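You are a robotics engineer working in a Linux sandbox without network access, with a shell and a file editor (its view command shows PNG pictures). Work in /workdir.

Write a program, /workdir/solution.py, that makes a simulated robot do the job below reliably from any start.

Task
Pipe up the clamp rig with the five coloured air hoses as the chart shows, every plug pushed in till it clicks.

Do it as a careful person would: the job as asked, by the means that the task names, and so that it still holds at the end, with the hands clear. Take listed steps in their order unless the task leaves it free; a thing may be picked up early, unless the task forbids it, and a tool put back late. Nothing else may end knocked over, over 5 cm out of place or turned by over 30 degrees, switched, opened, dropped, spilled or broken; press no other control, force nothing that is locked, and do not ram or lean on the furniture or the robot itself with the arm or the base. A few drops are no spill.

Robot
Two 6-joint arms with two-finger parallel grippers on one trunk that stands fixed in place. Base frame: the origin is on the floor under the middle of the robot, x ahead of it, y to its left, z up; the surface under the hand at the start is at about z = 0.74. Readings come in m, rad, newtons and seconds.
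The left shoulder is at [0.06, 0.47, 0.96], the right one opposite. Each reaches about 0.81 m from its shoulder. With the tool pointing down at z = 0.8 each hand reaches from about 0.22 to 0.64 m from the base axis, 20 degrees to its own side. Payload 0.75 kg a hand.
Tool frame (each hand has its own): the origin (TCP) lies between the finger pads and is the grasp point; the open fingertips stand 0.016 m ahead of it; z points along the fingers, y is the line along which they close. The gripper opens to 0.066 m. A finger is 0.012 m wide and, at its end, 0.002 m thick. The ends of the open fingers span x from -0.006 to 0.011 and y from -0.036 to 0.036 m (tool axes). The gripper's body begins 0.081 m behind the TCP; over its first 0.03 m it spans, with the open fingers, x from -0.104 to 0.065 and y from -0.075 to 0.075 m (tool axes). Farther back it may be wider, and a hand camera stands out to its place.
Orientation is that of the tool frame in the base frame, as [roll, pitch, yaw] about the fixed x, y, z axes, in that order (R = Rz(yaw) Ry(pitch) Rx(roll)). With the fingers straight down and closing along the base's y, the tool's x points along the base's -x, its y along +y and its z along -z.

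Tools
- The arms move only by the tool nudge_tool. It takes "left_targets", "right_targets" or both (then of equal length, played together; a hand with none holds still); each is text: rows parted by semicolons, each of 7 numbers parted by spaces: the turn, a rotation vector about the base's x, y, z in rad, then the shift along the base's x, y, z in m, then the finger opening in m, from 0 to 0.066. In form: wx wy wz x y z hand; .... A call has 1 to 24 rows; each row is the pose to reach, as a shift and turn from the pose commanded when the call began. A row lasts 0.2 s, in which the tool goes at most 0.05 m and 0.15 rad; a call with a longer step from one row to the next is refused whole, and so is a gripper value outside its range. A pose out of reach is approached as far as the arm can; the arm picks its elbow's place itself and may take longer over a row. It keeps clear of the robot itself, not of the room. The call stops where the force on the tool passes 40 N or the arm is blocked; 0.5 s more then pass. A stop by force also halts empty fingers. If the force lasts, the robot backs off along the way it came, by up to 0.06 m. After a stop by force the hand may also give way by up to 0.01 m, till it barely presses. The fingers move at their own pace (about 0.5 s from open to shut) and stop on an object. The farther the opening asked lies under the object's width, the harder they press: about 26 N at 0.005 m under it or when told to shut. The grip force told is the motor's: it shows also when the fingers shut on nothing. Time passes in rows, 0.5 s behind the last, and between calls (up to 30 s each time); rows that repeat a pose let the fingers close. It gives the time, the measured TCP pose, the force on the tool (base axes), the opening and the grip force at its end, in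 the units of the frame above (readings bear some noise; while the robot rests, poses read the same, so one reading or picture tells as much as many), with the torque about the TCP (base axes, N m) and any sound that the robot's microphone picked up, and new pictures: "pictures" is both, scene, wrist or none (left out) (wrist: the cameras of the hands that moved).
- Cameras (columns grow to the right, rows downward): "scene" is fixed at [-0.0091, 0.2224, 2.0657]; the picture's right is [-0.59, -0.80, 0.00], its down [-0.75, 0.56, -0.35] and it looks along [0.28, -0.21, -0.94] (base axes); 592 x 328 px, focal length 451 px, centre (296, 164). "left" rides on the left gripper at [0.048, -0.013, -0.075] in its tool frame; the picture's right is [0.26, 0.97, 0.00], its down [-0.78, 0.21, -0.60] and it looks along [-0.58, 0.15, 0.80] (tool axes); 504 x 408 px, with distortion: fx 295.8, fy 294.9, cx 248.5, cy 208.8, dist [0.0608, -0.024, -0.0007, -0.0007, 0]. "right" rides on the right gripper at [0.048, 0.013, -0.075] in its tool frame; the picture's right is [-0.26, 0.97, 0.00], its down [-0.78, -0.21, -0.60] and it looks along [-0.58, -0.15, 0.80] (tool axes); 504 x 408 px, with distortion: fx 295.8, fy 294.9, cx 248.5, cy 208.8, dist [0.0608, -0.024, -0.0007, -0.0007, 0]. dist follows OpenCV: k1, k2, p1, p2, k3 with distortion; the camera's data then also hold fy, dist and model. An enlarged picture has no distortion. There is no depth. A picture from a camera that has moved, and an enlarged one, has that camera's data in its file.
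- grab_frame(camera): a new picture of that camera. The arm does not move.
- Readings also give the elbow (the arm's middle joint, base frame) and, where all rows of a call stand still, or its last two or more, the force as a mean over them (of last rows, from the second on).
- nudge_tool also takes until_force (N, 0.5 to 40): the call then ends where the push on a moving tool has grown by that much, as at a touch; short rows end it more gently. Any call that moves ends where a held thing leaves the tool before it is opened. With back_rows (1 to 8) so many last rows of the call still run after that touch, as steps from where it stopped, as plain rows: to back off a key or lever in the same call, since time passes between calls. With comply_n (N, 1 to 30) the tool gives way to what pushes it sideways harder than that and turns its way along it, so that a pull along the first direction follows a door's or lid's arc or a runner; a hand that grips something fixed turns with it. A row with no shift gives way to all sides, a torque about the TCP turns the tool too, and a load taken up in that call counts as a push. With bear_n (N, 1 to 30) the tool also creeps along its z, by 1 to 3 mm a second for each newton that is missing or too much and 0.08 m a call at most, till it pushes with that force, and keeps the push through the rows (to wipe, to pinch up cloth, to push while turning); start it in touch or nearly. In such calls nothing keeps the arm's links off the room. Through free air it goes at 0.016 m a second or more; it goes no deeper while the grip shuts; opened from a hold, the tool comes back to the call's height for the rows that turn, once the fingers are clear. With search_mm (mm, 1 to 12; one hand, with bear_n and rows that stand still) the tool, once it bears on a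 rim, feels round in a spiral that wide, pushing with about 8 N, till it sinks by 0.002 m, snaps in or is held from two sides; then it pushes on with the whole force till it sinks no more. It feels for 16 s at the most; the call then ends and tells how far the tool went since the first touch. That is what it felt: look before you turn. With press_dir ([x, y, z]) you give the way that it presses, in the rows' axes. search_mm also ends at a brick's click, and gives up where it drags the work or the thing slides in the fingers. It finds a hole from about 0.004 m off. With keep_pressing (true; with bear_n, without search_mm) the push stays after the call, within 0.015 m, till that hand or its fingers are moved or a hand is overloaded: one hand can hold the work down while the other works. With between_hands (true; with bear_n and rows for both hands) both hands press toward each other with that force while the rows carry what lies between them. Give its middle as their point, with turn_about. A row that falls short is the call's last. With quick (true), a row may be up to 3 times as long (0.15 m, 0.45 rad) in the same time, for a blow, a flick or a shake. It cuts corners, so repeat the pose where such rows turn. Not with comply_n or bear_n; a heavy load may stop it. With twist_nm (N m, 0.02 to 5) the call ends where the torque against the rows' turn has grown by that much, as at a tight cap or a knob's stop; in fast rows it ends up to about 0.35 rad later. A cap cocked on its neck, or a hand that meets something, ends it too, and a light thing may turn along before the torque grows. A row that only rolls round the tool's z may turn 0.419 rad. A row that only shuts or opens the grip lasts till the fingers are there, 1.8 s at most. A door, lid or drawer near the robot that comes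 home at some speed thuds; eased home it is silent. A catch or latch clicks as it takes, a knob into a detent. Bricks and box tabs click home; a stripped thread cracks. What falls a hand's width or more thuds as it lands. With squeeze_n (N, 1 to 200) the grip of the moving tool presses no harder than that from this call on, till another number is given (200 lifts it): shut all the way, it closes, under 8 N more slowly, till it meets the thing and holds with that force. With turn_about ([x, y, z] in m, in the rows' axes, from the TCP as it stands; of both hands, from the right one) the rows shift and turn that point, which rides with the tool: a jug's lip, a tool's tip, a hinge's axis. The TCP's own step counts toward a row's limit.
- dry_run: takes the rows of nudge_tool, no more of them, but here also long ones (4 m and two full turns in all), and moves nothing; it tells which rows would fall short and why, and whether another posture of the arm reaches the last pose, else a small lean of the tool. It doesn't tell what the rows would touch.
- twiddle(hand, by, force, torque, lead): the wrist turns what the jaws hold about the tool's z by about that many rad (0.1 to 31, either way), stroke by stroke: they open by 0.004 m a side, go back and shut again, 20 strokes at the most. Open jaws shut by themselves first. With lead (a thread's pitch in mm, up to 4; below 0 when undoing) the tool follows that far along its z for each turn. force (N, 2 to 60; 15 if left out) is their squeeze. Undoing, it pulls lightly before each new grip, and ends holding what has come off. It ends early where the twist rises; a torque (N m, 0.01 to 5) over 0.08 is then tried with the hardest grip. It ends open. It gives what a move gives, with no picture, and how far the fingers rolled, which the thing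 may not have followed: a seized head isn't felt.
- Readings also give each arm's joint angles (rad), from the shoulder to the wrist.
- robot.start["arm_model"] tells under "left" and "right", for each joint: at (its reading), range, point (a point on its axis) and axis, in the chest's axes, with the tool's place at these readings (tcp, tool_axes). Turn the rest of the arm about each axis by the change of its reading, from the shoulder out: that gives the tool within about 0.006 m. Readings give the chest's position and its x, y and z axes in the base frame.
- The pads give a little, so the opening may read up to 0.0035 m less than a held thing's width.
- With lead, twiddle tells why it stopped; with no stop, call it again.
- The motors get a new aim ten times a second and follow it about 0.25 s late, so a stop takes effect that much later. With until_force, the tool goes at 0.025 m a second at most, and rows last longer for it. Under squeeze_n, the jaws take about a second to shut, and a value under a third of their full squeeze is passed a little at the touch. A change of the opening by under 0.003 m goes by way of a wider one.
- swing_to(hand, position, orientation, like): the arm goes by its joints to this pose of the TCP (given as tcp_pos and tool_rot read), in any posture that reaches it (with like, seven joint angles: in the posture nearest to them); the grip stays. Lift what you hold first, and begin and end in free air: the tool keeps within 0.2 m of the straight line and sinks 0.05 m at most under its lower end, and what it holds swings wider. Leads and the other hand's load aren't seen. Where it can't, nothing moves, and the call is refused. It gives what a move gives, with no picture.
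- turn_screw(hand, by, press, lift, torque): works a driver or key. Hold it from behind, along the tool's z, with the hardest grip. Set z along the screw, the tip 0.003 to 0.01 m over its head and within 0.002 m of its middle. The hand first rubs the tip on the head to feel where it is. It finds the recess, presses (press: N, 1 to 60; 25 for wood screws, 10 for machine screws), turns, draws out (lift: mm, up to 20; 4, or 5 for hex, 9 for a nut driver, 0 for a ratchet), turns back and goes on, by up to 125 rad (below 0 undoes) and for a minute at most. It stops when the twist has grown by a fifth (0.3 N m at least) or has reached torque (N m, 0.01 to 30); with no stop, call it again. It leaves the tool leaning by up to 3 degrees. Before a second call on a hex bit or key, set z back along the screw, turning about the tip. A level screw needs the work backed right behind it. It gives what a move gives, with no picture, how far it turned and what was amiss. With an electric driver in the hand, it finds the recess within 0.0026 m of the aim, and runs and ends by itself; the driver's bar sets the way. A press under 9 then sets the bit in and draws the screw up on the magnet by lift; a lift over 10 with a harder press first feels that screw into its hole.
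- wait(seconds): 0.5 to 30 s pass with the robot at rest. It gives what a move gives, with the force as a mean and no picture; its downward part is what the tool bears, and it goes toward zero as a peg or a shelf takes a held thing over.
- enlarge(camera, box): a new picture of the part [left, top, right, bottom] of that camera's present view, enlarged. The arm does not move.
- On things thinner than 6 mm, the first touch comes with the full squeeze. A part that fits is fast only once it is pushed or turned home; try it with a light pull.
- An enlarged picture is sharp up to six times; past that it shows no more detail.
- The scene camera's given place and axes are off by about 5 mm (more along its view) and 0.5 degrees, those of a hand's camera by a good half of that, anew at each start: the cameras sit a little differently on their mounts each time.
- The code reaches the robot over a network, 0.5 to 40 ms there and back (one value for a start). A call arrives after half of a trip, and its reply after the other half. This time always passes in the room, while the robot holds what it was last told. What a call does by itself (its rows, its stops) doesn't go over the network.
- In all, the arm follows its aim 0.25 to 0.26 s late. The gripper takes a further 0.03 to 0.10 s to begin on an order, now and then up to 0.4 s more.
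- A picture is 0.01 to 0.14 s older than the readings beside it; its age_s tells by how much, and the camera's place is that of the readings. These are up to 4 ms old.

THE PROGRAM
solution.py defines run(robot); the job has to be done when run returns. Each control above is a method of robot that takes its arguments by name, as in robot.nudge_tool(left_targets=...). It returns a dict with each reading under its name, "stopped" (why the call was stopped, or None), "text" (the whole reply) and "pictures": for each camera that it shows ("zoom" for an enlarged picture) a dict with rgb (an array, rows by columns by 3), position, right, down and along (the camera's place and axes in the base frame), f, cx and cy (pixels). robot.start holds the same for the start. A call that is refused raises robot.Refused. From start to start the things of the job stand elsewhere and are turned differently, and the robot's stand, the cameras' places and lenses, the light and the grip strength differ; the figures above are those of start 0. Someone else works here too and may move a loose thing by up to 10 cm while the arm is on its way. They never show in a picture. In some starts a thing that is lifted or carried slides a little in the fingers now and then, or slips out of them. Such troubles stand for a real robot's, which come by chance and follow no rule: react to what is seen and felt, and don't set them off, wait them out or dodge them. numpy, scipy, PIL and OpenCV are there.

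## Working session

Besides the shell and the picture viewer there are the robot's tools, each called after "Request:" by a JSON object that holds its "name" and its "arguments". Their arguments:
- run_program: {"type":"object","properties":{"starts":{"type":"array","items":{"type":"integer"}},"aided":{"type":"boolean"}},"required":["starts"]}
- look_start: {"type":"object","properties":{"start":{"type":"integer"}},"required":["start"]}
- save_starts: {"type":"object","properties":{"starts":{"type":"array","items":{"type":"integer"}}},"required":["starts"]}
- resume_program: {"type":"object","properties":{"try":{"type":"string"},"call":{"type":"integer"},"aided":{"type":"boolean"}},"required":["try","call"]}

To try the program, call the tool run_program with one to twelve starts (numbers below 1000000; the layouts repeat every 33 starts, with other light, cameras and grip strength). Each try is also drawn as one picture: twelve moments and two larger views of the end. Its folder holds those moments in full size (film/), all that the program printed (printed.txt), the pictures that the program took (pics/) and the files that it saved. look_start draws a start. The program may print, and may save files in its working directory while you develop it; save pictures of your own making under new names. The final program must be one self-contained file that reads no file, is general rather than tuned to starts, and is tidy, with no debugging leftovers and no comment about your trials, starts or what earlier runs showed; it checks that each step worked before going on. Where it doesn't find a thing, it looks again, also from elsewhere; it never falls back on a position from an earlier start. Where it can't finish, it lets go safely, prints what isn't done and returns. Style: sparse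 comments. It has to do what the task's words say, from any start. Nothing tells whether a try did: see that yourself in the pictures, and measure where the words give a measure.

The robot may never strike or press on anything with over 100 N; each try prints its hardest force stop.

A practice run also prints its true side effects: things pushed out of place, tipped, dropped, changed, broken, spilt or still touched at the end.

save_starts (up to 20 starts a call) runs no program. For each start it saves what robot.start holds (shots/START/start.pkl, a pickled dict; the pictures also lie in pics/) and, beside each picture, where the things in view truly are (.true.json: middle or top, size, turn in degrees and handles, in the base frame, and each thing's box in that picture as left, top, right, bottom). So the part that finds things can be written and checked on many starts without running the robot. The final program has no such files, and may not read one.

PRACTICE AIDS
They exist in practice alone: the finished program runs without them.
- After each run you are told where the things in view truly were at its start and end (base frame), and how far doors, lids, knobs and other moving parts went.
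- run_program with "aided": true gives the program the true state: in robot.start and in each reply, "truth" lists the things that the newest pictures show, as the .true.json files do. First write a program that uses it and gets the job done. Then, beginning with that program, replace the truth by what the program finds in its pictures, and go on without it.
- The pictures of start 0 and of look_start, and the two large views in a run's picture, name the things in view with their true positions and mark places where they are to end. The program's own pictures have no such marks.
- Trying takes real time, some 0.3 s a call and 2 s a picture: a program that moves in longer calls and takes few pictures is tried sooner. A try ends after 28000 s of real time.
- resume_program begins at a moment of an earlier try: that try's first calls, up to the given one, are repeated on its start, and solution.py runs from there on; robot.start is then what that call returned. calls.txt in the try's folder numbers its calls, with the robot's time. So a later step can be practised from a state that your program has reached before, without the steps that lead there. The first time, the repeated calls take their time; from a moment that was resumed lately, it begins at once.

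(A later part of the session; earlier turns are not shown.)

```bash
cd /workdir; sed -n 1,345p src/g_job.py
```

```text
# ---------------------------------------------------------------- the job

INSIDE = -0.005
SEATED = 0.009
# Where the tip is tried round the socket's middle (mm, toward the hand and aside): closely, then more widely.
ENTRIES = (((-0.2, 0), (-1.2, 0), (0.8, 0), (-0.4, 1), (-0.4, -1), (-2.2, 0), (1.8, 0)),
           ((-3.2, 0), (2.8, 0), (-1.7, 1.4), (-1.7, -1.4), (0.8, 1.6), (0.8, -1.6), (-4.2, 0)))


class Stroke:
    """The way down into a socket. Each joint keeps its direction along it, so that its lag repeats and can be learnt."""

    def __init__(self, arm, port, socket, lean):
        self.arm, self.port, self.socket, self.lean = arm, port, socket, lean
        self.shift = np.zeros(3)
        self.way = np.where(self.at(0.0) < self.at(0.02) - 1e-4, -1, 1)
        self.lag = arm.sag + self.way * arm.band
        self.runs = 0

    def at(self, height):
        return self.arm.reach(*upright_pose(self.arm.held, self.socket + self.shift + height * UP, self.lean))

    @property
    def height(self):
        return self.arm.tip[2] - self.socket[2]

    @property
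    def miss(self):
        return norm((self.arm.tip - self.socket)[:2])

    def run_up(self, height):
        """Draws back a little and comes down to this height in one motion."""
        arm, top = self.arm, self.at(height + 0.014)
        slack = self.way * np.maximum(2 * arm.band + 0.005 - np.abs(top - self.at(height)), 0)
        rows = [top - slack] * 2 + [self.at(height + 0.014 * k) - slack * k * k for k in (0.7, 0.45, 0.25, 0.1, 0.03, 0.0)]
        arm.station.play({arm: [q + self.lag for q in rows]})
        self.runs += 1
        self.lag += (arm.command - arm.read() - self.lag) / min(self.runs, 2.5)
        arm.sag = self.lag - self.way * arm.band

    def step(self, down, force):
        """One small step, with the joints set to bear this force straight from below; tells whether the plug followed."""
        arm, height = self.arm, self.height
        J = jacobian(arm.hand, arm.read() + arm.error[:6])
        lift = J[2] + np.cross(J[3:].T, arm.tip - arm.pose()[0])[:, 2]
        lag = self.lag - 2 * (down < 0) * self.way * arm.band
        arm.station.play({arm: [self.at(height - down) + lag - force * lift / JOINT_STIFFNESS]})
        arm.check_grip()
        return (height - self.height) / down > 0.35

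    def enter(self):
        """Leads the tip into the socket's mouth, starting over if it strays on the way; tells whether it is in."""
        for bound in (0.0017, 0.0017, 0.002, np.inf):
            for k in range(5):
                self.run_up(0.003)
                if self.miss < 0.0007 + 0.0002 * k:
                    break
            force = 0.0
            while self.miss < bound or self.height < -0.002:
                if force > 7 or self.height <= INSIDE:
                    return self.height <= INSIDE
                force += 0 if self.step(0.002, force) else 2

    def push(self):
        """Presses harder wherever the plug stands still, till it clicks or begins to tip over in the fingers."""
        station, force = self.arm.station, 4.0
        while not station.clicked and force < 26 and self.height > -0.021 and self.miss < 0.006:
            force += 0 if self.step(0.0025, force) else 3
        if station.clicked:
            self.step(0.002, 6)
        return station.clicked

    def pull(self):
        """A light pull; tells whether the plug came out."""
        force = 0.0
        while force < 11 and self.height < 0.004:
            force += 0 if self.step(-0.003, -force) else 3
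        return self.height > -0.002

    def withdraw(self):
        self.arm.move(self.arm.pose()[0] + (0.028 - self.height) * UP, step=0.008)


class Job:
    def __init__(self, robot):
        self.station = Station(robot)
        self.cal, self.arms = self.station.cal, self.station.arms
        self.room = Room(self.station)
        self.overview = []
        self.setbacks = 0
        self.tried, self.missed = [], []
        self.entered = None
        self.ports = []

    @property
    def takers(self):
        """The arms that are fit for a port that the present hose still needs."""
        return {arm for port in self.ports if port not in self.room.seated for arm in self.room.hands_for(port)}

    def other(self, arm):
        return next(a for a in self.arms.values() if a is not arm)

    def park(self, arm):
        q = arm.solve(*park_pose(arm.hand))
        if np.abs(q - arm.read()).max() > 0.08:
            self.room.travel({arm: q}, WIDE)

    # Looking for loose plugs

    def look_from(self, arm, target, eyes, up, pitch=0.2, span=None):
        """A picture of `target` from the first of these places that the camera can reach, enlarged if farther than `span`."""
        for eye in eyes:
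            q = arm.solve(*arm.aimed(eye, target, up, pitch), 0.1)
            if q is None or q[4] < 0.2:
                continue
            balls = body(arm, q, WIDE)
            other = self.other(arm)
            if self.room.gap(balls) > 0.02 and not self.room.brush(balls, True) and ball_gap(balls, body(other, other.read())) > 0.035:
                try:
                    self.room.travel({arm: q}, WIDE)
                except NoWay:
                    continue
                return arm.look(target, norm(eye - target) / span if span else 1)
        return None

    def look_down(self, arm, target, height, slope=0.0, span=None):
        outward = unit((target - shoulder(arm.hand)) * [1, 1, 0])
        aside = np.cross(UP, outward) * slope
        eyes = [target + (height + h) * (UP + aside + k * outward) for h in (0, 0.06, 0.12, 0.18) for k in (0.1, -0.2, -0.5, -0.8)]
        return self.look_from(arm, target, eyes, -outward, span=span)

    def read_chart(self):
        for hand, back, aside in itertools.product(reversed(HANDS), (0.2, 0.15), (0.0, 0.1, -0.1)):
            arm, chart = self.arms[hand], self.room.chart
            target = self.cal.to_world([0.21, 0.08, 0.07]) if chart is None else chart.at([0.15, 0.16])[0]
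            self.park(self.other(arm))
            eyes = [self.cal.to_world([-back, aside - 0.02 * MIRROR[hand], z]) for z in (0.29, 0.33)]
            view = self.look_from(arm, target, eyes, -UP, 0.36)
            found = view and Chart.find(view, self.cal.rig)
            if found:
                self.room.chart = found
                pairs = found.read(view)
                if pairs:
                    return pairs
        raise Halt("the chart couldn't be read")

    def survey(self):
        """Pictures of the table; after a setback also of the rig and round it, from new places."""
        self.overview = []
        shift = 0.03 * min(self.setbacks, 1) * heading(2.4 * self.setbacks)
        for hand, ys in (("left", (0.45, 0.2)), ("right", (-0.45, -0.25, -0.03))):
            arm = self.arms[hand]
            targets = [np.array([0.36 if abs(y) > 0.1 else 0.29, y, TABLE]) + shift for y in ys]
            if self.setbacks:
                targets += [self.cal.to_world([x, 0.04 - y * MIRROR[hand], -0.052]) + shift for x, y in ((-0.08, 0.06), (0.06, 0.18))]
            self.overview += [self.look_down(arm, target, 0.3) for target in targets]
            self.park(arm)
        self.overview = [view for view in self.overview if view]

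    def inspect(self):
        """Looks over the rig with the free hands, and strikes off the ports that have come open again."""
        self.station.popped = False
        for arm in [arm for arm in self.arms.values() if not arm.held]:
            for x, slope in ((-0.08, -0.2), (-0.02, 0.2)):
                view = self.look_down(arm, self.cal.to_world([x, 0.04 - 0.07 * MIRROR[arm.hand], 0]), 0.27, slope)
                for name in [name for name in self.room.seated if view and is_open(view, self.cal.port(name))]:
                    print(f"{self.room.seated.pop(name)} hose: it has come out of port {name}")
            self.park(arm)

    def loose(self, plugs):
        anchor = self.room.anchor
        return [p for p in plugs if all(norm(p.centre - self.cal.port(name) - SEATED * UP) > 0.02 for name in self.room.seated)
                and (anchor is None or norm(p.centre - anchor) < HOSE_LENGTH + 0.04)]

    def doubt(self, lead):
        """How little a plug seen from afar is worth a near look."""
        tries = sum(norm(lead.centre - centre) < 0.04 for _, centre, _ in self.tried)
        on_rig = self.room.gap((np.r_[lead.centre[:2], TABLE + 0.01][None], 0)) < 0
        expected = self.room.free_end is not None and norm(lead.centre - self.room.free_end) < 0.06
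        return 0.15 * (tries + on_rig - 2 * expected) - lead.score

    def look_round(self):
        """Pictures from all sides of the place where the present hose leaves the rig."""
        target, views = self.room.anchor + 0.02 * UP, []
        for arm in self.arms.values():
            home = np.arctan2(*(shoulder(arm.hand) - target)[1::-1]) + 0.15 * np.sin(2.4 * self.setbacks)
            for aside, rise in ((-1.05, 0.8), (-0.5, 0.35), (0.5, 0.35), (1.05, 0.8)):
                eyes = [target + d * (np.cos(rise + more) * heading(home + k * aside) + np.sin(rise + more) * UP)
                        for k in (1, 0.7) for more in (0, 0.2) for d in (0.33, 0.29)]
                views.append(self.look_from(arm, target, eyes, -UP))
            self.park(arm)
        return [view for view in views if view]

    def locate(self, colour):
        """Yields loose plugs of one hose, place by place, with the near pictures that show them."""
        anchor = self.room.anchor
        if anchor is not None and not self.overview:
            views = self.look_round()
            plugs = find_plugs(views, colour, (anchor - 0.22) * [1, 1, 0] + TABLE * UP, anchor + [0.22, 0.22, 0.02], keep=6)
            yield from (([plug], views) for plug in self.loose(plugs)[:1] if plug.score > 0.33)
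        if not self.overview:
            self.survey()
        low, high = [0.1, -0.8, TABLE + 0.002], [0.8, 0.8, TABLE + (0.12 if self.setbacks or anchor is not None else 0.02)]
        leads = distinct(self.loose(plug for view in self.overview for plug in find_plugs([view], colour, low, high)), 0.06)
        for lead in sorted(leads, key=self.doubt)[:5]:
            for arm in sorted(self.arms.values(), key=lambda a: norm(shoulder(a.hand) - lead.centre)):
                views = [self.look_down(arm, lead.centre, 0.2, slope, 0.23) for slope in (-0.25, 0.25)]
                views = [view for view in views if view]
                if views:
                    break
            low, high = (lead.centre - 0.15) * [1, 1, 0] + (TABLE - 0.012) * UP, lead.centre + [0.15, 0.15, 0.08]
            plugs = self.loose(find_plugs(views, colour, low, high))
            plugs = [polish(views, colour, plug) for plug in plugs if plug.score > max(0.35, 0.65 * plugs[0].score)]
            if plugs:
                yield plugs[:2], views
            self.park(arm)

    # Gripping

    def refind(self, view, colour, plug):
        found = improve([view], colour, plug, 0.003, 0.1)
        if found.score < 0.5:
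            near = find_plugs([view], colour, plug.centre - 0.035, plug.centre + 0.035, plug.axis)
            near = [p for p in near if p.axis @ plug.axis > 0.8 and norm(p.centre - plug.centre) < 0.03]
            found = max([found] + near, key=lambda p: p.score - 5 * norm(p.centre - plug.centre))
        if found.score < (0.3 if colour == "white" else 0.4):
            raise Halt(f"the {colour} plug is no longer where it was")
        return polish([view], colour, found)

    def take(self, arm, colour, plug, side, slant, neighbour=None):
        """Grips a plug, looking twice on the way in."""
        opening, shift = 0.028, np.zeros(3)
        if neighbour is not None:
            y = grasp_pose(plug, side, slant)[1][:, 1]
            apart = (neighbour.centre - plug.centre) @ y
            if abs(apart) < 0.034 and norm(neighbour.centre - plug.centre) < 0.05:
                opening = 0.024
                shift = y * np.sign(apart) * min(0, max(abs(apart) / 2, 0.0085) - 0.013)
        depth, self.room.free_end = self.room.grip_depth(arm, plug, side, slant), plug.centre
        p, R = grasp_pose(plug, side, slant, depth)
        self.room.travel({arm: arm.reach(p + shift - 0.07 * R[:, 2], R)}, opening)
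        plug = self.refind(arm.look(), colour, plug)
        for bound in (0.015, 0.008):
            for _ in range(3):
                p, R = self.room.clear_grasp(arm, plug, side, slant, depth)
                arm.move(p + shift - 0.03 * R[:, 2], R, step=0.012)
                before, plug = plug, self.refind(arm.look(plug.at(-0.008), 2), colour, plug)
                if norm(plug.centre - before.centre) < 0.007:
                    break
            p = p + plug.at(GRIP_AT) - before.at(GRIP_AT) + shift
            arm.move(p - 0.007 * R[:, 2], R, step=0.006)
            if norm(p - arm.pose()[0]) > 0.015 or arm.close_in(p, R) > bound:
                raise Halt(f"something is in the way to the {colour} plug")
            if norm(p - arm.pose()[0]) < 0.003:
                break
        held = plug.within(*arm.pose())
        arm.stay(0.0, 4)
        arm.held, self.room.free_end, self.missed = Plug(held.centre * [1, 0, 1], held.axis * [1, 0, 1]), None, []
        arm.check_grip()

    def gauge_held(self, arm, colour):
        """Measures how the plug sits between the fingers; returns how far its tip has moved there."""
        arm.check_grip()
        view = arm.look(arm.held.placed(*arm.pose()).at(-0.004), 2.2)
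        plug = find_held(view, colour, arm.held)
        if plug.score < 0.33:
            raise BadGrip(arm, "isn't seen")
        before, arm.held = arm.held, plug
        return norm(arm.held.at(TIP) - before.at(TIP))

    def draw_out(self, arm, colour, plug, stretch, side, slant):
        """Lifts a plug that is hemmed in by a stretch of its hose."""
        p, R = grasp_pose(stretch, side, slant, self.room.grip_depth(arm, stretch, side, slant))
        self.room.travel({arm: arm.reach(p - 0.07 * R[:, 2], R)}, 0.028)
        arm.move(p - 0.007 * R[:, 2], R, step=0.008)
        arm.close_in(p, R)
        arm.stay(0.0, 4)
        if not EMPTY < arm.width < HOLD_RANGE[0]:
            raise Halt(f"the {colour} hose wasn't caught")
        arm.held = Plug(stretch.at(norm(plug.centre - stretch.centre)), stretch.axis).within(*arm.pose())
        for back in (0, 0.06):
            arm.move(p + 0.045 * UP - back * R[:, 2], R, step=0.008)

    def slide_out(self, arm, way):
        """Draws the held hose along low over the table."""
        p, R = arm.pose()
        arm.move(p + 0.02 * UP, R, step=0.008)
        for length in (0.12, 0.09, 0.06):
            path = arm.line(p + 0.02 * UP + length * way, R, 0.008)
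            if path and all(self.room.gap(body(arm, q)) > 0.005 for q in path):
                arm.follow(path)
                break

    def holds(self, arm, plug, hose, ports):
        """The ways to get hold of a plug, by itself or by a stretch of its hose: (cost, what is gripped, side, slant)."""
        other = self.other(arm)
        parked, good = body(other, other.solve(*park_pose(other.hand))), self.room.slants(arm, ports)
        unfit = len(ports) == 1 and arm not in self.takers
        things = [(plug, (44, 50, 56, 63, 80, 95, 115), 4 * unfit)]
        if self.room.anchor is not None and self.setbacks:
            axes = unit(hose[:-2] - hose[2:])
            things += [(Plug(hose[k + 1] - GRIP_AT * axes[k], axes[k]), (50, 63, 80), 4 + 0.25 * k) for k in range(4)]
        for thing, slants, base in things:
            for cost, side, slant in self.room.grasps(arm, thing, slants, parked, hose if thing.axis[2] < -0.5 else None):
                cost += sum(0.5 + 1.5 * (a is arm and s @ side > 0.9) for a, c, s in self.tried if norm(c - thing.centre) < 0.02)
                yield base + cost + 2 * (thing is plug and round(np.degrees(slant)) not in good), thing, side, slant

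    def fetch(self, colour, ports):
        """Picks up a loose plug; any grip will do where the right one isn't possible."""
        options = []
        for plugs, views in self.locate(colour):
            hoses = [trace_hose(views, colour, plug) for plug in plugs]
            for plug, hose in zip(plugs, hoses):
                options += [(cost + norm(shoulder(arm.hand) - plug.centre) - plug.score, arm, plug, *hold)
                            for arm in self.arms.values() for cost, *hold in self.holds(arm, plug, hose, ports)]
            if options:
                break
            self.tried += [(None, plug.centre, UP) for plug in plugs]
        else:
            raise Halt(f"no loose {colour} plug was found that can be gripped")
        _, arm, plug, thing, side, slant = min(options, key=lambda option: option[0])
        self.tried.append((arm, thing.centre, side))
        self.park(self.other(arm))
        if thing is not plug:
            self.draw_out(arm, colour, plug, thing, side, slant)
            raise BadGrip(arm, "hangs by its hose and has to be set down")
        self.take(arm, colour, plug, side, slant, next((p for p in plugs if p is not plug), None))
        p, R = arm.pose()
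        way = self.room.way_out(np.vstack(hoses)) if len(ports) == 2 else None
        if way is not None:
            self.slide_out(arm, way)
        arm.move(np.r_[arm.pose()[0][:2], p[2] + 0.03], R, step=0.008)
        self.gauge_held(arm, colour)
        if slant > 1.2:
            raise BadGrip(arm, "has to be laid down better")
        self.room.travel({arm: self.room.lifted(arm, arm.read(), 0.05 if len(ports) == 1 else TABLE + 0.33 - p[2])})

    def find_hanging(self, arm, colour, guess):
        """The plug that hangs near this point, and its hose; or None."""
        s = -MIRROR[arm.hand]
        low, high = guess - [0.15, 0.15, 0.1], guess + [0.13, 0.13, 0.17]
        below = self.other(arm).pose()[0] - 0.2 * UP
        for aim, rise in ((guess, 0.06), (below, 0.13), (guess + [-0.02, 0.06 * s, 0.06], 0.06)):
            views = []
```

```bash
cd /workdir; sed -n 345,680p src/g_job.py
```

```text
            views = []
            for bearings in ((150, 140, 160), (108, 118, 128)):
                eyes = [aim + np.sqrt(d * d - h * h) * heading(np.radians(b) * s) + h * UP
                        for h in (rise, rise / 2) for d in (0.237, 0.275) for b in bearings]
                views.append(self.look_from(arm, aim, eyes, -UP, 0.12))
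            views = [view for view in views if view]
            plugs = [plug for toward in (-UP, None) for plug in find_plugs(views, colour, low, high, toward)]
            rated = [(plug.score + 0.15 * (plug.axis[2] < -0.4), plug) for plug in plugs if plug.centre[2] > low[2]]
            rating, plug = max(rated, key=lambda pair: pair[0], default=(0, None))
            if rating > 0.4:
                plug = polish(views, colour, plug)
                return plug, trace_hose(views, colour, plug)
        return None

    def hanging_grasp(self, taker, plug, hose, ports, holder_q):
        """The best way to grip a hanging plug: (cost, side, slant)."""
        facing = heading(np.radians(-120) * MIRROR[taker.hand])
        options = self.room.grasps(taker, plug, self.room.slants(taker, ports), body(self.other(taker), holder_q), hose)
        return min(((cost + 0.5 * angle_between(side, facing), side, slant) for cost, side, slant in options),
                   key=lambda option: option[0], default=(np.inf, None, None))

    def better_hang(self, holder, plug, hose, ports, place, cost):
        """Joint angles at which the hose, turned about the vertical, is easier to take over, and where its plug then is; or None."""
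        (p, R), best = holder.pose(), None
        for angle, pivot in itertools.product(np.radians(range(-180, 180, 30)), (place, plug.centre)):
            T = rot_z(angle)
            shift = (pivot - T @ plug.centre) * [1, 1, 0]
            q = holder.solve(T @ p + shift, T @ R, 0.2)
            if q is not None and q[4] > 0.2 and self.room.gap(body(holder, q)) > 0.03:
                turned = plug.placed(shift, T)
                total = self.hanging_grasp(self.other(holder), turned, hose @ T.T + shift, ports, q)[0] + 0.7 + 0.3 * abs(angle)
                if total < cost:
                    best, cost = (q, turned.centre), total
        return best

    def dangle(self, holder, colour, ports):
        """Hangs the hose so that the other hand can grip its far plug, and tells how: (plug, side, slant)."""
        taker, s = self.other(holder), MIRROR[holder.hand]
        place = np.array([0.33, -0.15 * s, 0.905])
        for yaw in np.radians((0, -70, 70)) * s:
            hang = holder.reach(place - 0.085 * heading(yaw) + 0.235 * UP, frame(-UP - 0.15 * heading(yaw), -heading(yaw))), place
            for last in (False, True):
                self.park(taker)
                self.room.travel({holder: hang[0]}, floor=1.06)
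                self.station.act("wait", seconds=4)
                self.gauge_held(holder, colour)
                found = self.find_hanging(taker, colour, hang[1])
                if not found:
                    break
                cost, side, slant = self.hanging_grasp(taker, *found, ports, holder.read())
                hang = not last and cost > 2 and self.better_hang(holder, *found, ports, place, cost)
                if not hang:
                    if cost < 3.5 + 0.5 * self.setbacks:
                        return found[0], side, slant
                    break
        raise BadGrip(holder, "hangs its hose so that the far plug can't be gripped")

    def hand_over(self, holder, colour, ports):
        """One hand dangles the hose, and the other grips the plug that hangs from it."""
        taker = self.other(holder)
        plug, side, slant = self.dangle(holder, colour, ports)
        self.take(taker, colour, plug, side, slant)
        # Drawing back brings the hose in front of the gripper.
        p, R = taker.pose()
        for back in (0.15, 0.11, 0.07):
            path = taker.line(p + back * unit(side * [1, 1, 0]) + 0.07 * UP, R)
            sweep = [body(taker, q) for q in path or []]
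            if path and all(min(self.room.gap(balls), ball_gap(balls, body(holder, holder.read()))) > 0.01 for balls in sweep):
                taker.follow(path)
                break
        self.gauge_held(taker, colour)

    # Plugging in

    def leans(self, arm, port):
        """The ways in which this hand, gripping as it does, can plug this port."""
        return self.room.leans(arm, arm.held, self.cal.port(port)) if arm in self.room.hands_for(port) else []

    def share(self, ports):
        """Which holding hand takes which port, and how it leans there; the right hand comes first."""
        holders = [arm for arm in reversed(self.arms.values()) if arm.held]
        leans = {(arm, port): self.leans(arm, port) for arm in holders for port in ports}
        able = [arm for arm in holders if any(leans[arm, port] for port in ports)] or holders
        plans = []
        for order in itertools.permutations(ports, len(able)):
            pairs, crossed = list(zip(able, order)), max(0, PORTS[order[0]][1] - PORTS[order[-1]][1])
            if crossed < 0.03 and all(leans[pair] for pair in pairs):
                cost = sum(leans[pair][0][0] for pair in pairs) + 100 * crossed - 40 * PORTS[order[0]][0] * (len(able) < len(holders))
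                plans.append((cost, [(*pair, leans[pair][0][1]) for pair in pairs]))
        if not plans:
            stuck = [arm for arm in able if not leans[arm, near_port(arm, ports)]]
            raise BadGrip((stuck or able)[-1], "can't be brought to its port")
        plan = min(plans, key=lambda plan: plan[0])[1]
        # A hand that has no port within easy reach only bears its end for the time being.
        return plan + [(arm, next(p for p in ports if p != plan[0][1]), -2.5 * MIRROR[arm.hand]) for arm in holders if arm not in able]

    def waiting_place(self, arm, port, lean, partner):
        """Joint angles at which the second hand holds its plug near its port, clear of the first hand's work."""
        first, first_port, first_lean = partner
        socket = self.cal.port(first_port)
        p, R = upright_pose(first.held, socket, first_lean)
        busy = [body(first, q, 0.03) for q in (first.solve(p + d, R) for d in (-0.012 * UP, 0.05 * UP, -0.08 * R[:, 2])) if q is not None]
        options = []
        for away, bearing, height in itertools.product((0, 0.03, 0.06, 0.09, 0.12, 0.15), (-0.6, 0, 0.6), (0.06, 0.11)):
            tip = self.cal.port(port) + away * heading(lean + bearing) + height * UP
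            q = arm.solve(*upright_pose(arm.held, tip, lean))
            if q is not None and q[4] > 0.2:
                balls = body(arm, q)
                apart = min(ball_gap(balls, b) for b in busy)
                if apart > 0.025 and self.room.gap(balls) > 0.015 and norm(tip - socket) < HOSE_LENGTH - 0.07:
                    options.append((norm(tip - socket) * 5 + 30 * max(0, 0.05 - apart) + self.room.brush(balls), q))
        if not options:
            raise NoWay("the hands are in each other's way")
        return min(options, key=lambda option: option[0])[1]

    def insert(self, colour, ports):
        plan = self.share(ports)
        arm, port, lean = plan[0]
        socket = self.cal.port(port)
        goals = {arm: arm.reach(*upright_pose(arm.held, socket + 0.05 * UP, lean))}
        try:
            if len(plan) > 1:
                goals[plan[1][0]] = self.waiting_place(*plan[1], plan[0])
            self.room.travel(goals)
        except NoWay:
            raise BadGrip(max((entry[0] for entry in plan), key=lambda a: a.tip[2]), "has no free way to its port") from None
        self.station.clicked = False
        for back, aside in ENTRIES[self.missed.count(port) % 2]:
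            stroke = self.line_up(arm, colour, port, socket, lean)
            socket, stroke.socket = stroke.socket, stroke.socket + rot_z(lean) @ [back, aside, 0] / 1000
            if stroke.enter():
                self.entered = stroke
                return
            stroke.withdraw()
        self.missed.append(port)
        raise Halt(f"the {colour} plug didn't go into port {port}")

    def viewpoints(self, arm, socket, lean):
        """Level shifts of the tip, the smallest first, at which the socket is within the hand's picture."""
        shifts = []
        for back, aside in ((0, 0), (6, 0), (8, 9), (8, -9), (14, 14), (14, -14), (24, 16), (24, -16)):
            shift = rot_z(lean) @ [back, aside, 0] / 1000
            q = arm.solve(*upright_pose(arm.held, socket + shift + 0.008 * UP, lean))
            if q is not None and self.room.gap(body(arm, q)) > 0.003:
                view = arm.sight(q)
                if view.inside(view.project(socket + RING[1] * heading(lean)), 6):
                    shifts.append(shift)
        return shifts or [np.zeros(3)]

    def line_up(self, arm, colour, port, socket, lean):
        """Brings the tip to just over the socket, as this hand sees both."""
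        for _ in range(3):
            arm.move(*upright_pose(arm.held, socket + 0.024 * UP, lean), step=0.008)
            if self.gauge_held(arm, colour) < 0.002:
                break
        stroke = Stroke(arm, port, socket, lean)
        shifts = self.viewpoints(arm, socket, lean)
        for height in (0.01, 0.008, 0.006):
            stroke.shift = shifts[0]
            stroke.run_up(height)
            seen = gauge_socket(arm.look(stroke.socket, 3.5), stroke.socket)
            if seen is not None:
                stroke.socket, off = seen, norm(seen - stroke.socket)
                if off < 0.002:
                    break
            elif height < 0.01:
                shifts = shifts[1:] or shifts
        stroke.shift = np.zeros(3)
        if stroke.socket is socket:
            self.room.blind.append((socket, lean))
            stroke.withdraw()
            raise Halt(f"port {port} is hidden")
        return stroke

    def seat(self, colour):
        """Pushes the entered plug home. One that was let go without a click is gripped anew where it stands."""
        stroke = self.entered
        arm, port = stroke.arm, stroke.port
        again = not arm.held and not self.station.clicked
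        if again:
            self.entered = None
            lean = min(self.room.leans(arm, nominal_hold(), stroke.socket), default=(0, stroke.lean))[1]
            self.take(arm, colour, Plug(stroke.socket + 0.012 * UP, -UP), heading(lean), SLANT)
            self.gauge_held(arm, colour)
            self.entered = stroke = Stroke(arm, port, np.r_[arm.tip[:2], stroke.socket[2]], lean)
        deep = again and stroke.height < SEATED - TIP + 0.002
        if not (stroke.push() if arm.held else self.station.clicked):
            self.gauge_held(arm, colour)
            if stroke.height > INSIDE + 0.002 or arm.held.placed(*arm.pose()).axis[2] > -0.9:
                self.entered = None
                stroke.withdraw()
                raise Halt(f"the {colour} plug missed port {port}")
            if not again:
                raise BadGrip(arm, f"didn't click into port {port}")
            if stroke.pull():
                self.entered = None
                raise Halt(f"the {colour} plug didn't click into port {port}")
            if not deep:
                raise BadGrip(arm, f"is stuck in port {port}")
        self.entered = None
        self.room.seated[port] = colour
        self.let_go(arm)
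        self.park(arm)

    # Going on after setbacks

    def let_go(self, arm):
        arm.follow([arm.read()])
        arm.held = None
        arm.stay(RELEASE)
        p, R = arm.pose()
        for way in (-0.08 * R[:, 2], -0.04 * R[:, 2] + 0.04 * UP, 0.05 * UP):
            path = arm.line(p + way, R, 0.012)
            if path:
                arm.follow(path)
                break

    def put_down(self, arm):
        """Lets go, over the table unless something else bears the hose."""
        anchor = self.room.anchor
        if arm.width > EMPTY and not self.other(arm).held and not self.entered:
            places = self.room.lying_places(arm)[:3]
            if anchor is not None:
                places[:0] = self.room.standing_places(arm, self.takers)[:3]
            for q in places:
                with contextlib.suppress(NoWay):
                    if arm.width < HOLD_RANGE[0]:
                        # A plug that is held by its hose hangs low.
                        self.room.travel({arm: self.room.lifted(arm, q, 0.08)})
                    self.room.travel({arm: q})
                    break
        if anchor is not None:
            # The hose draws its plug a little toward the rig.
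            self.room.free_end = np.r_[arm.tip[:2] + 0.04 * unit((anchor - arm.tip)[:2]), TABLE + 0.025]
        self.let_go(arm)

    def pass_on(self, arm, colour):
        """Sets the last plug of a hose down, for the other hand or a better grip."""
        self.gauge_held(arm, colour)
        self.put_down(arm)
        self.park(arm)
        views = [self.look_down(self.other(arm), self.room.free_end, 0.24, slope, 0.26) for slope in (-0.2, 0.2)]
        self.overview = [view for view in views if view]

    def recover(self, trouble):
        holders = [arm for arm in self.arms.values() if arm.held]
        bad = [arm for arm in holders if not HOLD_RANGE[0] < arm.width < HOLD_RANGE[1]]
        if isinstance(trouble, BadGrip):
            bad = [arm for arm in holders if arm in bad or arm is trouble.arm]
        elif self.entered:
            bad = [arm for arm in holders if arm in bad or arm is self.entered.arm]
        elif self.setbacks % 3 == 0:
            bad = bad or holders[:1]
        for arm in bad:
            self.put_down(arm)
        for arm in self.arms.values():
            if not arm.held and not (self.entered and arm is self.entered.arm):
                if arm.opening < WIDE and arm not in bad:
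                    self.let_go(arm)
                self.park(arm)
        if self.station.popped and not self.entered:
            self.inspect()
        if not any(arm.held for arm in self.arms.values()):
            self.overview = []

    def step(self, colour, todo):
        holders = [arm for arm in self.arms.values() if arm.held]
        if self.entered:
            self.seat(colour)
        elif len(holders) == len(todo) == 1 and not self.leans(holders[0], todo[0]):
            self.pass_on(holders[0], colour)
        elif len(holders) == len(todo):
            self.insert(colour, todo)
        elif holders:
            self.hand_over(holders[0], colour, todo)
        else:
            self.fetch(colour, todo)

    def pipe(self, colour, ports):
        """Plugs in both ends of one hose."""
        self.room.hose, self.room.free_end, self.room.blind = colour, None, []
        self.ports, self.setbacks, self.tried, trouble = ports, 0, [], None
        for _ in range(40):
            try:
                if trouble:
                    self.recover(trouble)
                    trouble = None
                todo = [port for port in ports if port not in self.room.seated]
                if not todo:
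                    return
                self.step(colour, todo)
            except Halt as halt:
                print(f"{colour} hose: {halt}")
                self.setbacks, trouble = self.setbacks + 1, halt
                if self.setbacks == 10:
                    break
        self.clear_hands()

    def clear_hands(self):
        for arm in self.arms.values():
            for release in (self.put_down, self.let_go):
                if arm.held:
                    with contextlib.suppress(Halt):
                        release(arm)
        self.entered, self.overview = None, []
        for arm in self.arms.values():
            with contextlib.suppress(Halt):
                self.park(arm)


def run(robot):
    job = Job(robot)
    try:
        calibrate(job.station)
        chart = job.read_chart()
    except Halt as halt:
        print(f"Not done: no hose is plugged in, as {halt}.")
        return
    # From left to right, so that the finished hoses stay out of the way.
    colours = sorted(chart, key=lambda colour: -min(PORTS[port][1] for port in chart[colour]))
    for _ in range(3):
        for colour in colours:
            job.pipe(colour, chart[colour])
        with contextlib.suppress(Halt):
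            job.inspect()
        job.clear_hands()
        if len(job.room.seated) == len(PORTS):
            print("All five hoses have clicked in at both ends.")
            return
    for colour in colours:
        for port in set(chart[colour]) - set(job.room.seated):
            print(f"Not done: the {colour} hose isn't in port {port}.")
```

```bash
cd /workdir; cat src/e_plan.py
```

```text
# ---------------------------------------------------------------- planning

# The rig's parts in its own frame (mm, from corner to corner).
RIG_PARTS = np.array([[(-37, -118, -40), (18, 119, 0)], [(-139, 46, -40), (-94, 144, 0)], [(-139, -99, -40), (-94, 0, 0)],
                      [(-36, 156, -40), (18, 204, 10)], [(-158, -143, -52), (41, 214, -40)], [(18, -100, -40), (43, 100, -2)],
                      [(-129, -143, -40), (-105, 190, -8)], [(18, 165, -52), (110, 195, 0)]]) / 1000
ROD_ENDS = np.array([(-117, -125, -20), (-117, 170, -20)]) / 1000
PLATFORM = np.array([[(-0.5, -0.6, 0.0), (0.18, 0.6, 0.825)]])
HOSE_LENGTH = 0.33
GRIP_AT = -0.0105
RELEASE = 0.025
SLANT = np.radians(50)
DOWN = np.diag([-1.0, 1.0, -1.0])


def park_pose(hand):
    return np.array([0.30, -0.40 * MIRROR[hand], 1.06]), DOWN


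def lattice(xs, ys, zs):
    return np.array(list(itertools.product(xs, ys, zs)), float) / 1000


HAND_BODY = np.vstack([lattice((-30, 0, 30), range(-75, 76, 25), (-81, -110)), lattice((48, 65), (-22, 0, 22), (-68, -95)),
                       lattice((-97, -81, -65, -48), (-25, 0, 25), (-98,)), lattice((-104, -70), (-25, 25), (-118, -150)),
                       lattice((-35, 35), (-40, 40), (-150, -200))])


def finger_points(opening):
    return np.array([(x, side * y, 0.016 - back) for back in (0, 0.012, 0.026, 0.042, 0.06, 0.08) for side in (-1, 1)
                     for x in (-0.0021 - 0.33 * min(back, 0.06), 0.0079 + 0.22 * min(back, 0.06))
                     for y in (opening / 2, opening / 2 + 0.002 + 0.42 * min(back, 0.06))])


def body(arm, q, opening=None):
    """Balls that cover an arm from the elbow on: middles and radii."""
    elbow, wrist, p, R = chain(arm.hand, q + arm.error[:6])
    local = np.vstack([finger_points(max(arm.opening, 0.015) if opening is None else opening), HAND_BODY])
    forearm = np.linspace(elbow, wrist, 7)
    return (np.vstack([p + (local + arm.error[12:]) @ R.T, forearm]),
            np.r_[np.clip(0.08 * (0.016 - local[:, 2]), 0, 0.006), np.full(len(forearm), 0.04)])


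def box_gap(points, boxes):
    over = np.maximum(boxes[:, 0] - points[:, None], points[:, None] - boxes[:, 1])
    return (np.linalg.norm(np.maximum(over, 0), axis=-1) + np.minimum(over.max(-1), 0)).min(1)


def ball_gap(a, b):
    return float((cdist(a[0], b[0]) - a[1][:, None] - b[1]).min())


def grasp_pose(plug, side, slant, depth=0.011):
    """The tool pose for gripping a plug from this side, the fingers slanting toward its tip."""
    side = unit(side - plug.axis * (side @ plug.axis))
    R = frame(plug.axis * np.cos(slant) - side * np.sin(slant), plug.axis)
    return plug.at(GRIP_AT) - R @ [0.003, 0, depth], R


def upright_pose(held, tip, lean):
    """The tool pose that stands a held plug tip down at this point, the hand leaning toward the bearing `lean`."""
    R = frame(-UP, -heading(lean)) @ frame(held.axis, UP).T
    return tip - R @ held.at(TIP), R


def nominal_hold(slant=SLANT):
    axis = np.array([np.sin(slant), 0, np.cos(slant)])
    return Plug([0.003, 0, 0.010] - GRIP_AT * axis, axis)


def near_port(arm, ports):
    return min(ports, key=lambda name: MIRROR[arm.hand] * PORTS[name][1])


def ahead(points, p, R):
    """How far these points are in front of a hand that holds a plug upright, and how far above the plug."""
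    local = (points - p) @ R - [0.003, 0, 0.008]
    return local @ [-np.cos(SLANT), 0, np.sin(SLANT)], local @ [-np.sin(SLANT), 0, -np.cos(SLANT)]


def awkward(q):
    """A cost for postures near a straight wrist, a straight elbow or a joint's end."""
    ends = np.minimum(q - Q_LOW, Q_HIGH - q).min()
    return 8 * max(0, 0.4 - q[4]) + 3 * max(0, 0.6 - q[2]) + 5 * max(0, 0.25 - ends)


def arch(a, b):
    """Points along a hose whose plugs stand at these two places."""
    s = np.linspace(0, np.pi, 15)[:, None]
    return a + (b - a) * (1 - np.cos(s)) / 2 + UP * (0.036 + (HOSE_LENGTH - 0.5 * norm(b - a)) / 2 * np.sin(s))


class Room:
    """What the arms have to keep clear of, and the ways round it."""

    def __init__(self, station):
        self.station, self.cal = station, station.cal
        self.seated = {}
        self.chart = None
        self.hose = None
        self.free_end = None
        self.blind = []

    @property
    def anchor(self):
        """Where the hose being worked on leaves the rig, if one end of it is in."""
        ports = [name for name, colour in self.seated.items() if colour == self.hose]
        return self.cal.port(ports[0]) + 0.04 * UP if len(ports) == 1 else None

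    def gap(self, balls):
        """The least distance to anything hard."""
        points, radii = balls
        gaps = np.minimum(points[:, 2] - TABLE, box_gap(points, PLATFORM))
        if self.cal.rig is not None:
            local = (points - self.cal.to_world(np.zeros(3))) @ rot_z(self.cal.rig[2])
            plugs = [[PORTS[name] - [0.007, 0.007, 0], PORTS[name] + [0.007, 0.007, 0.06]] for name in self.seated]
            gaps = np.minimum(gaps, box_gap(local, np.array([*RIG_PARTS, *plugs])))
        if self.chart is not None:
            gaps = np.minimum(gaps, self.chart.gap(points))
        return float((gaps - radii).min())

    def brush(self, balls, loose=False):
        """A cost for coming near the hoses that are plugged in at both ends; with `loose`, also near one with a free end."""
        arches = [arch(self.cal.port(a), self.cal.port(b)) for a, b in itertools.combinations(self.seated, 2)
                  if self.seated[a] == self.seated[b]]
        if loose and self.anchor is not None and self.free_end is not None:
            arches.append(arch(self.anchor - 0.04 * UP, self.free_end))
        if not arches:
            return 0.0
        return float(np.maximum(0.03 - (cdist(balls[0], np.vstack(arches)) - balls[1][:, None]).min(0), 0).sum()) * 30

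    def leans(self, arm, held, socket):
        """The bearings toward which this hand can lean to put a plug in a socket, with their costs, best first."""
        options = []
        home = np.arctan2(*(shoulder(arm.hand) - socket)[1::-1])
        for lean in home + np.radians(np.arange(-80, 81, 5)):
            poses = [upright_pose(held, socket + height * UP, lean) for height in (-0.014, 0.05)]
            qs = [arm.solve(*pose) for pose in poses]
            if any(q is None or q[4] < 0.2 for q in qs):
                continue
            balls = body(arm, qs[0], RELEASE)
            gap = self.gap(balls)
            if gap > 0:
                sight = np.linspace(socket, arm.sight(qs[0]).eye, 8)[1:] + 0.008 * UP
                hidden = any(cdist(sight[:, :2], self.cal.port(name)[None, :2]).min() < 0.018 for name in self.seated)
                hidden += sum(norm(place - socket) < 0.02 and abs(bearing - lean) < 0.4 for place, bearing in self.blind)
                twist = np.abs(qs[1] - arm.read())[[3, 5]].sum() if held is arm.held else 0
                cost = (max(awkward(q) for q in qs) + self.brush(balls) + 150 * max(0, 0.008 - gap) + 3 * hidden
                        + 0.3 * abs(lean - home) + 0.4 * max(0, twist - 4.5))
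                options.append((cost, lean))
        return sorted(options)

    def hands_for(self, port):
        """The arms that can plug this port about as well as any."""
        leans = {arm: self.leans(arm, nominal_hold(), self.cal.port(port)) for arm in self.station.arms.values()}
        costs = {arm: options[0][0] for arm, options in leans.items() if options}
        return [arm for arm in costs if costs[arm] < min(costs.values()) + 1.5]

    def slants(self, arm, ports):
        """The slants of grip with which this hand gets to its port about as well as with any."""
        socket = self.cal.port(near_port(arm, ports))
        counts = {s: len(self.leans(arm, nominal_hold(np.radians(s)), socket)) for s in (44, 50, 56, 63)}
        return [s for s in counts if counts[s] >= min(10, 0.6 * max(counts.values())) or not counts[50]]

    def grasps(self, arm, plug, slants, other, hose=None):
        """The ways in which this hand can grip a plug, clear of the other arm's balls: (cost, side, slant)."""
        plug = Plug(np.maximum(plug.centre, [-1, -1, TABLE + BODY_R]), plug.axis)
        across = frame(plug.axis, UP if abs(plug.axis[2]) < 0.9 else heading(0))
        # A hand that comes from under the arch of a hose gets caught in it.
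        under = np.zeros(3) if hose is None or self.anchor is None else unit((self.anchor - plug.centre) * [1, 1, 0])
        options = []
        for roll, slant in itertools.product(np.radians(np.arange(0, 360, 10)), np.radians(slants)):
            side = across @ heading(roll)
            p, R = grasp_pose(plug, side, slant)
            qs = [arm.solve(p - back * R[:, 2], R) for back in (0, 0.02, 0.045, 0.07)]
            if any(q is None or q[4] < 0.2 for q in qs) or R[2, 2] > 0.1 or side @ under > 0.3:
                continue
            balls = [body(arm, q, 0.026) for q in qs]
            fingers, rest = (min(self.gap((b[0][part], b[1][part])) for b in balls) for part in (slice(8, 48), slice(48, None)))
            apart = min(ball_gap(b, other) for b in balls)
            if min(fingers, rest) > 0 and self.gap(balls[0]) > -0.003 and apart > 0.02:
                cost = (max(awkward(q) for q in qs) + self.brush(balls[0]) + 3 * abs(slant - SLANT)
                        + 100 * max(0, 0.006 - fingers, 0.012 - rest, 0.04 - 5 * rest) + 20 * max(0, 0.05 - apart))
                if hose is None:
                    cost += 2 * (across[2, 0] - side[2]) * across[2, 0]
                else:
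                    cost += 80 * max(0, 0.008 - ahead(hose[-4:], p, R)[0].min()) + 0.5 * (across[2, 0] - side[2]) * across[2, 0]
                options.append((cost, side, slant))
        return options

    def clear_grasp(self, arm, plug, side, slant, depth):
        """The grasp pose, with its slant changed a little if the gripper's body needs that."""
        def clearance(pose):
            qs = [arm.solve(pose[0] - back * pose[1][:, 2], pose[1]) for back in (0, 0.03)]
            return min(0.006, *(-1 if q is None else self.gap([part[48:] for part in body(arm, q)]) for q in qs))

        return max((grasp_pose(plug, side, slant + change, depth) for change in (0, 0.05, -0.05, 0.1, -0.1, 0.16)), key=clearance)

    def way_out(self, hose):
        """The level direction in which a hose that may run under a piston rod comes free; None if it lies clear."""
        for end in ROD_ENDS:
            if cdist(hose[:, :2], self.cal.to_world(end)[None, :2]).min() < 0.04:
                return heading(self.cal.rig[2] + np.sign(end[1]) * np.pi / 2)
        return None

    def grip_depth(self, arm, plug, side, slant):
        """How near to the tool point the plug can be taken without the fingertips touching anything."""
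        for depth in (0.006, 0.0085):
            q = arm.solve(*grasp_pose(plug, side, slant, depth))
            if q is not None and self.gap(body(arm, q, 0.028)) > 0.006:
                return depth
        return 0.011

    def standing_places(self, arm, takers):
        """Joint angles for standing the held plug on its tip, under the arch of its hose, where one of these arms can grip it."""
        axes = [nominal_hold(slant).axis for slant in (np.clip(arm.held.slant, 0.75, 1.0), 0.72)]
        holds, options = [Plug(arm.held.at(GRIP_AT) - GRIP_AT * axis, axis) for axis in axes], []
        for span, bearing in itertools.product((0.14, 0.17, 0.2, 0.23), np.radians(range(75, 286, 15))):
            spot = (self.anchor + span * heading(bearing)) * [1, 1, 0] + (TABLE + 0.02) * UP
            gap = self.gap((spot[None] + 0.018 * UP, 0))
            # The hose has to draw its plug out between the fingertips; drawn sideways, it stays hooked on a finger.
            mine = [(cost + 0.5 * k + 3 * max(0, angle_between(heading(lean), heading(bearing)) - 0.7), k, lean)
                    for k, held in enumerate(holds) if gap > 0.022 for cost, lean in self.leans(arm, held, spot)]
            theirs = mine and [lean for taker in takers for lean in self.leans(taker, nominal_hold(), spot)]
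            if theirs:
                cost, k, lean = min(mine)
                # A plug that no block stops is drawn in among the rig's parts.
                ways = [self.anchor + 0.125 * heading(bearing + aside) - 0.044 * UP for aside in (-0.15, 0.15)]
                cost += 1.5 * any(self.gap((point[None], 0)) > 0 for point in ways)
                cost += (min(theirs)[0] + 15 * abs(span - 0.16) + 3 * max(0, abs(bearing - np.pi) - 1) + 150 * max(0, 0.03 - gap)
                         + self.brush((arch(self.anchor - 0.04 * UP, spot), np.zeros(15))))
                options.append((cost, arm.reach(*upright_pose(holds[k], spot - 0.014 * UP, lean))))
        return [q for _, q in sorted(options, key=lambda option: option[0])]

    def lying_places(self, arm):
        """Joint angles for laying the held plug on the table where it is easy to grip, best first."""
        slant = np.clip(arm.held.slant, SLANT, np.pi - SLANT)
        options = []
        for x, y, bearing in itertools.product((0.29, 0.33, 0.4), np.arange(-0.4, 0.41, 0.05), np.radians(range(60, 301, 30))):
            plug = Plug([x, y, TABLE + 0.025], heading(bearing))
            qs = [arm.solve(*grasp_pose(plug, UP, s)) for s in (slant, SLANT)]
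            tail = plug.centre - (np.array([0.45, -0.3 * MIRROR[arm.hand], TABLE]) if self.anchor is None else self.anchor)
            if all(q is not None and q[4] > 0.2 for q in qs) and 0.1 < norm(tail) < HOSE_LENGTH - 0.08:
                balls = [body(arm, q, 0.028) for q in qs]
                winds = self.anchor is not None and abs((qs[0] - arm.read()) @ [-1, 0, 0, 1, 0, 1]) > 2.6
                if min(self.gap(b) for b in balls) > 0.01 and self.gap((plug.centre[None], 0)) > 0.024 and not winds:
                    cost = sum(awkward(q) + self.brush(b) for q, b in zip(qs, balls))
                    options.append((cost + angle_between(tail, plug.axis), qs[0]))
        return [q for _, q in sorted(options, key=lambda option: option[0])]

    def lifted(self, arm, q, height):
        """The same tool pose higher up, drawn in toward the shoulder as far as need be."""
        p, R = arm.pose_at(q)
        inward = unit((shoulder(arm.hand) - p) * [1, 1, 0])
        for k in range(8):
            high = arm.solve(p + height * UP + 0.02 * k * inward, R)
            if high is not None and high[4] > 0.2:
                return high
        return q

    def travel(self, goals, opening=None, floor=0.0):
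        """Takes one or both arms to these joint angles by the best of a few ways; `floor` is the least tool height."""
        arms = self.station.arms.values()
        starts = {arm: arm.read() for arm in arms}
        ends = {**starts, **goals}
        width = {arm: max(arm.opening, opening or 0.015) if arm in goals else None for arm in arms}

        def measure(qs):
            balls = {arm: body(arm, qs[arm], width[arm]) for arm in arms}
            tied = [arm.pose_at(qs[arm]) for arm in arms if arm.held]
            slack = hook = 1.0
            if len(tied) == 2:
                slack = HOSE_LENGTH - 0.04 - norm(tied[0][0] - tied[1][0])
                # A hose that leads up and back from a hand gets caught on the top of its gripper.
                hook = min(0.08 + np.subtract(*ahead(far[0], *near)) for near, far in (tied, tied[::-1]))
            elif tied and self.anchor is not None:
                slack = HOSE_LENGTH - 0.04 - norm(tied[0][0] - self.anchor)
            return (np.array([min(self.gap(balls[arm]) for arm in goals) - 0.015, ball_gap(*balls.values()) - 0.03, slack, hook,
                              min(arm.pose_at(qs[arm])[0][2] for arm in goals) - floor]),
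                    sum(self.brush(balls[arm], not tied) for arm in goals))

        def through(stops):
            stops, way = [starts] + [{**starts, **stop} for stop in stops if stop] + [ends], []
            for a, b in zip(stops, stops[1:]):
                count = int(max(np.abs((b[arm] - a[arm]) * [1.6, 1.6, 1.6, 1, 1, 0.8]).max() for arm in goals) / 0.11) + 1
                way += [{arm: a[arm] + (b[arm] - a[arm]) * (k + 1) / count for arm in arms} for k in range(count)]
            return way

        def detour(arm, share):
            q = starts[arm] + (ends[arm] - starts[arm]) * np.clip(share + rng.normal(0, 0.15), 0, 1)
            p, R = arm.pose_at(q)
            moved = arm.solve(p + rng.normal([0, -0.02 * MIRROR[arm.hand], 0.03], 0.04), R)
            return q if moved is None or moved[4] < 0.2 else moved

        least = np.minimum(np.minimum(measure(starts)[0], measure(ends)[0]) - 0.003, 0)
        rng = np.random.default_rng(0)
        parked = [None] if any(arm.held for arm in goals) else [None, {a: a.solve(*park_pose(a.hand)) for a in goals}]
        ways = [through([up and {a: self.lifted(a, starts[a], up) for a in goals}, middle,
                         down and {a: self.lifted(a, goals[a], down) for a in goals}])
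                for up, down, middle in itertools.product((0, 0.08, 0.18), (0, 0.08, 0.18), parked)]
        best, best_cost = None, np.inf
        for _ in range(6):
            for way in sorted(ways, key=len):
                cost = 0.15 * len(way)
                for qs in way[1::3] + way[2::3] + way[::3]:
                    if cost >= best_cost:
                        break
                    margins, brush = measure(qs)
                    cost += brush if np.all(margins >= least) else np.inf
                if cost < best_cost:
                    best, best_cost = way, cost
            if best:
                break
            ways = [through([{a: detour(a, share) for a in goals} for share in shares]) for shares in [(0.5,), (0.3, 0.7)] * 40]
        else:
            raise NoWay("there is no free way for the arm")
        self.station.follow({arm: [qs[arm] for qs in best] for arm in goals}, {arm: opening for arm in goals})
        for arm in goals:
            arm.pace = 1.0
```

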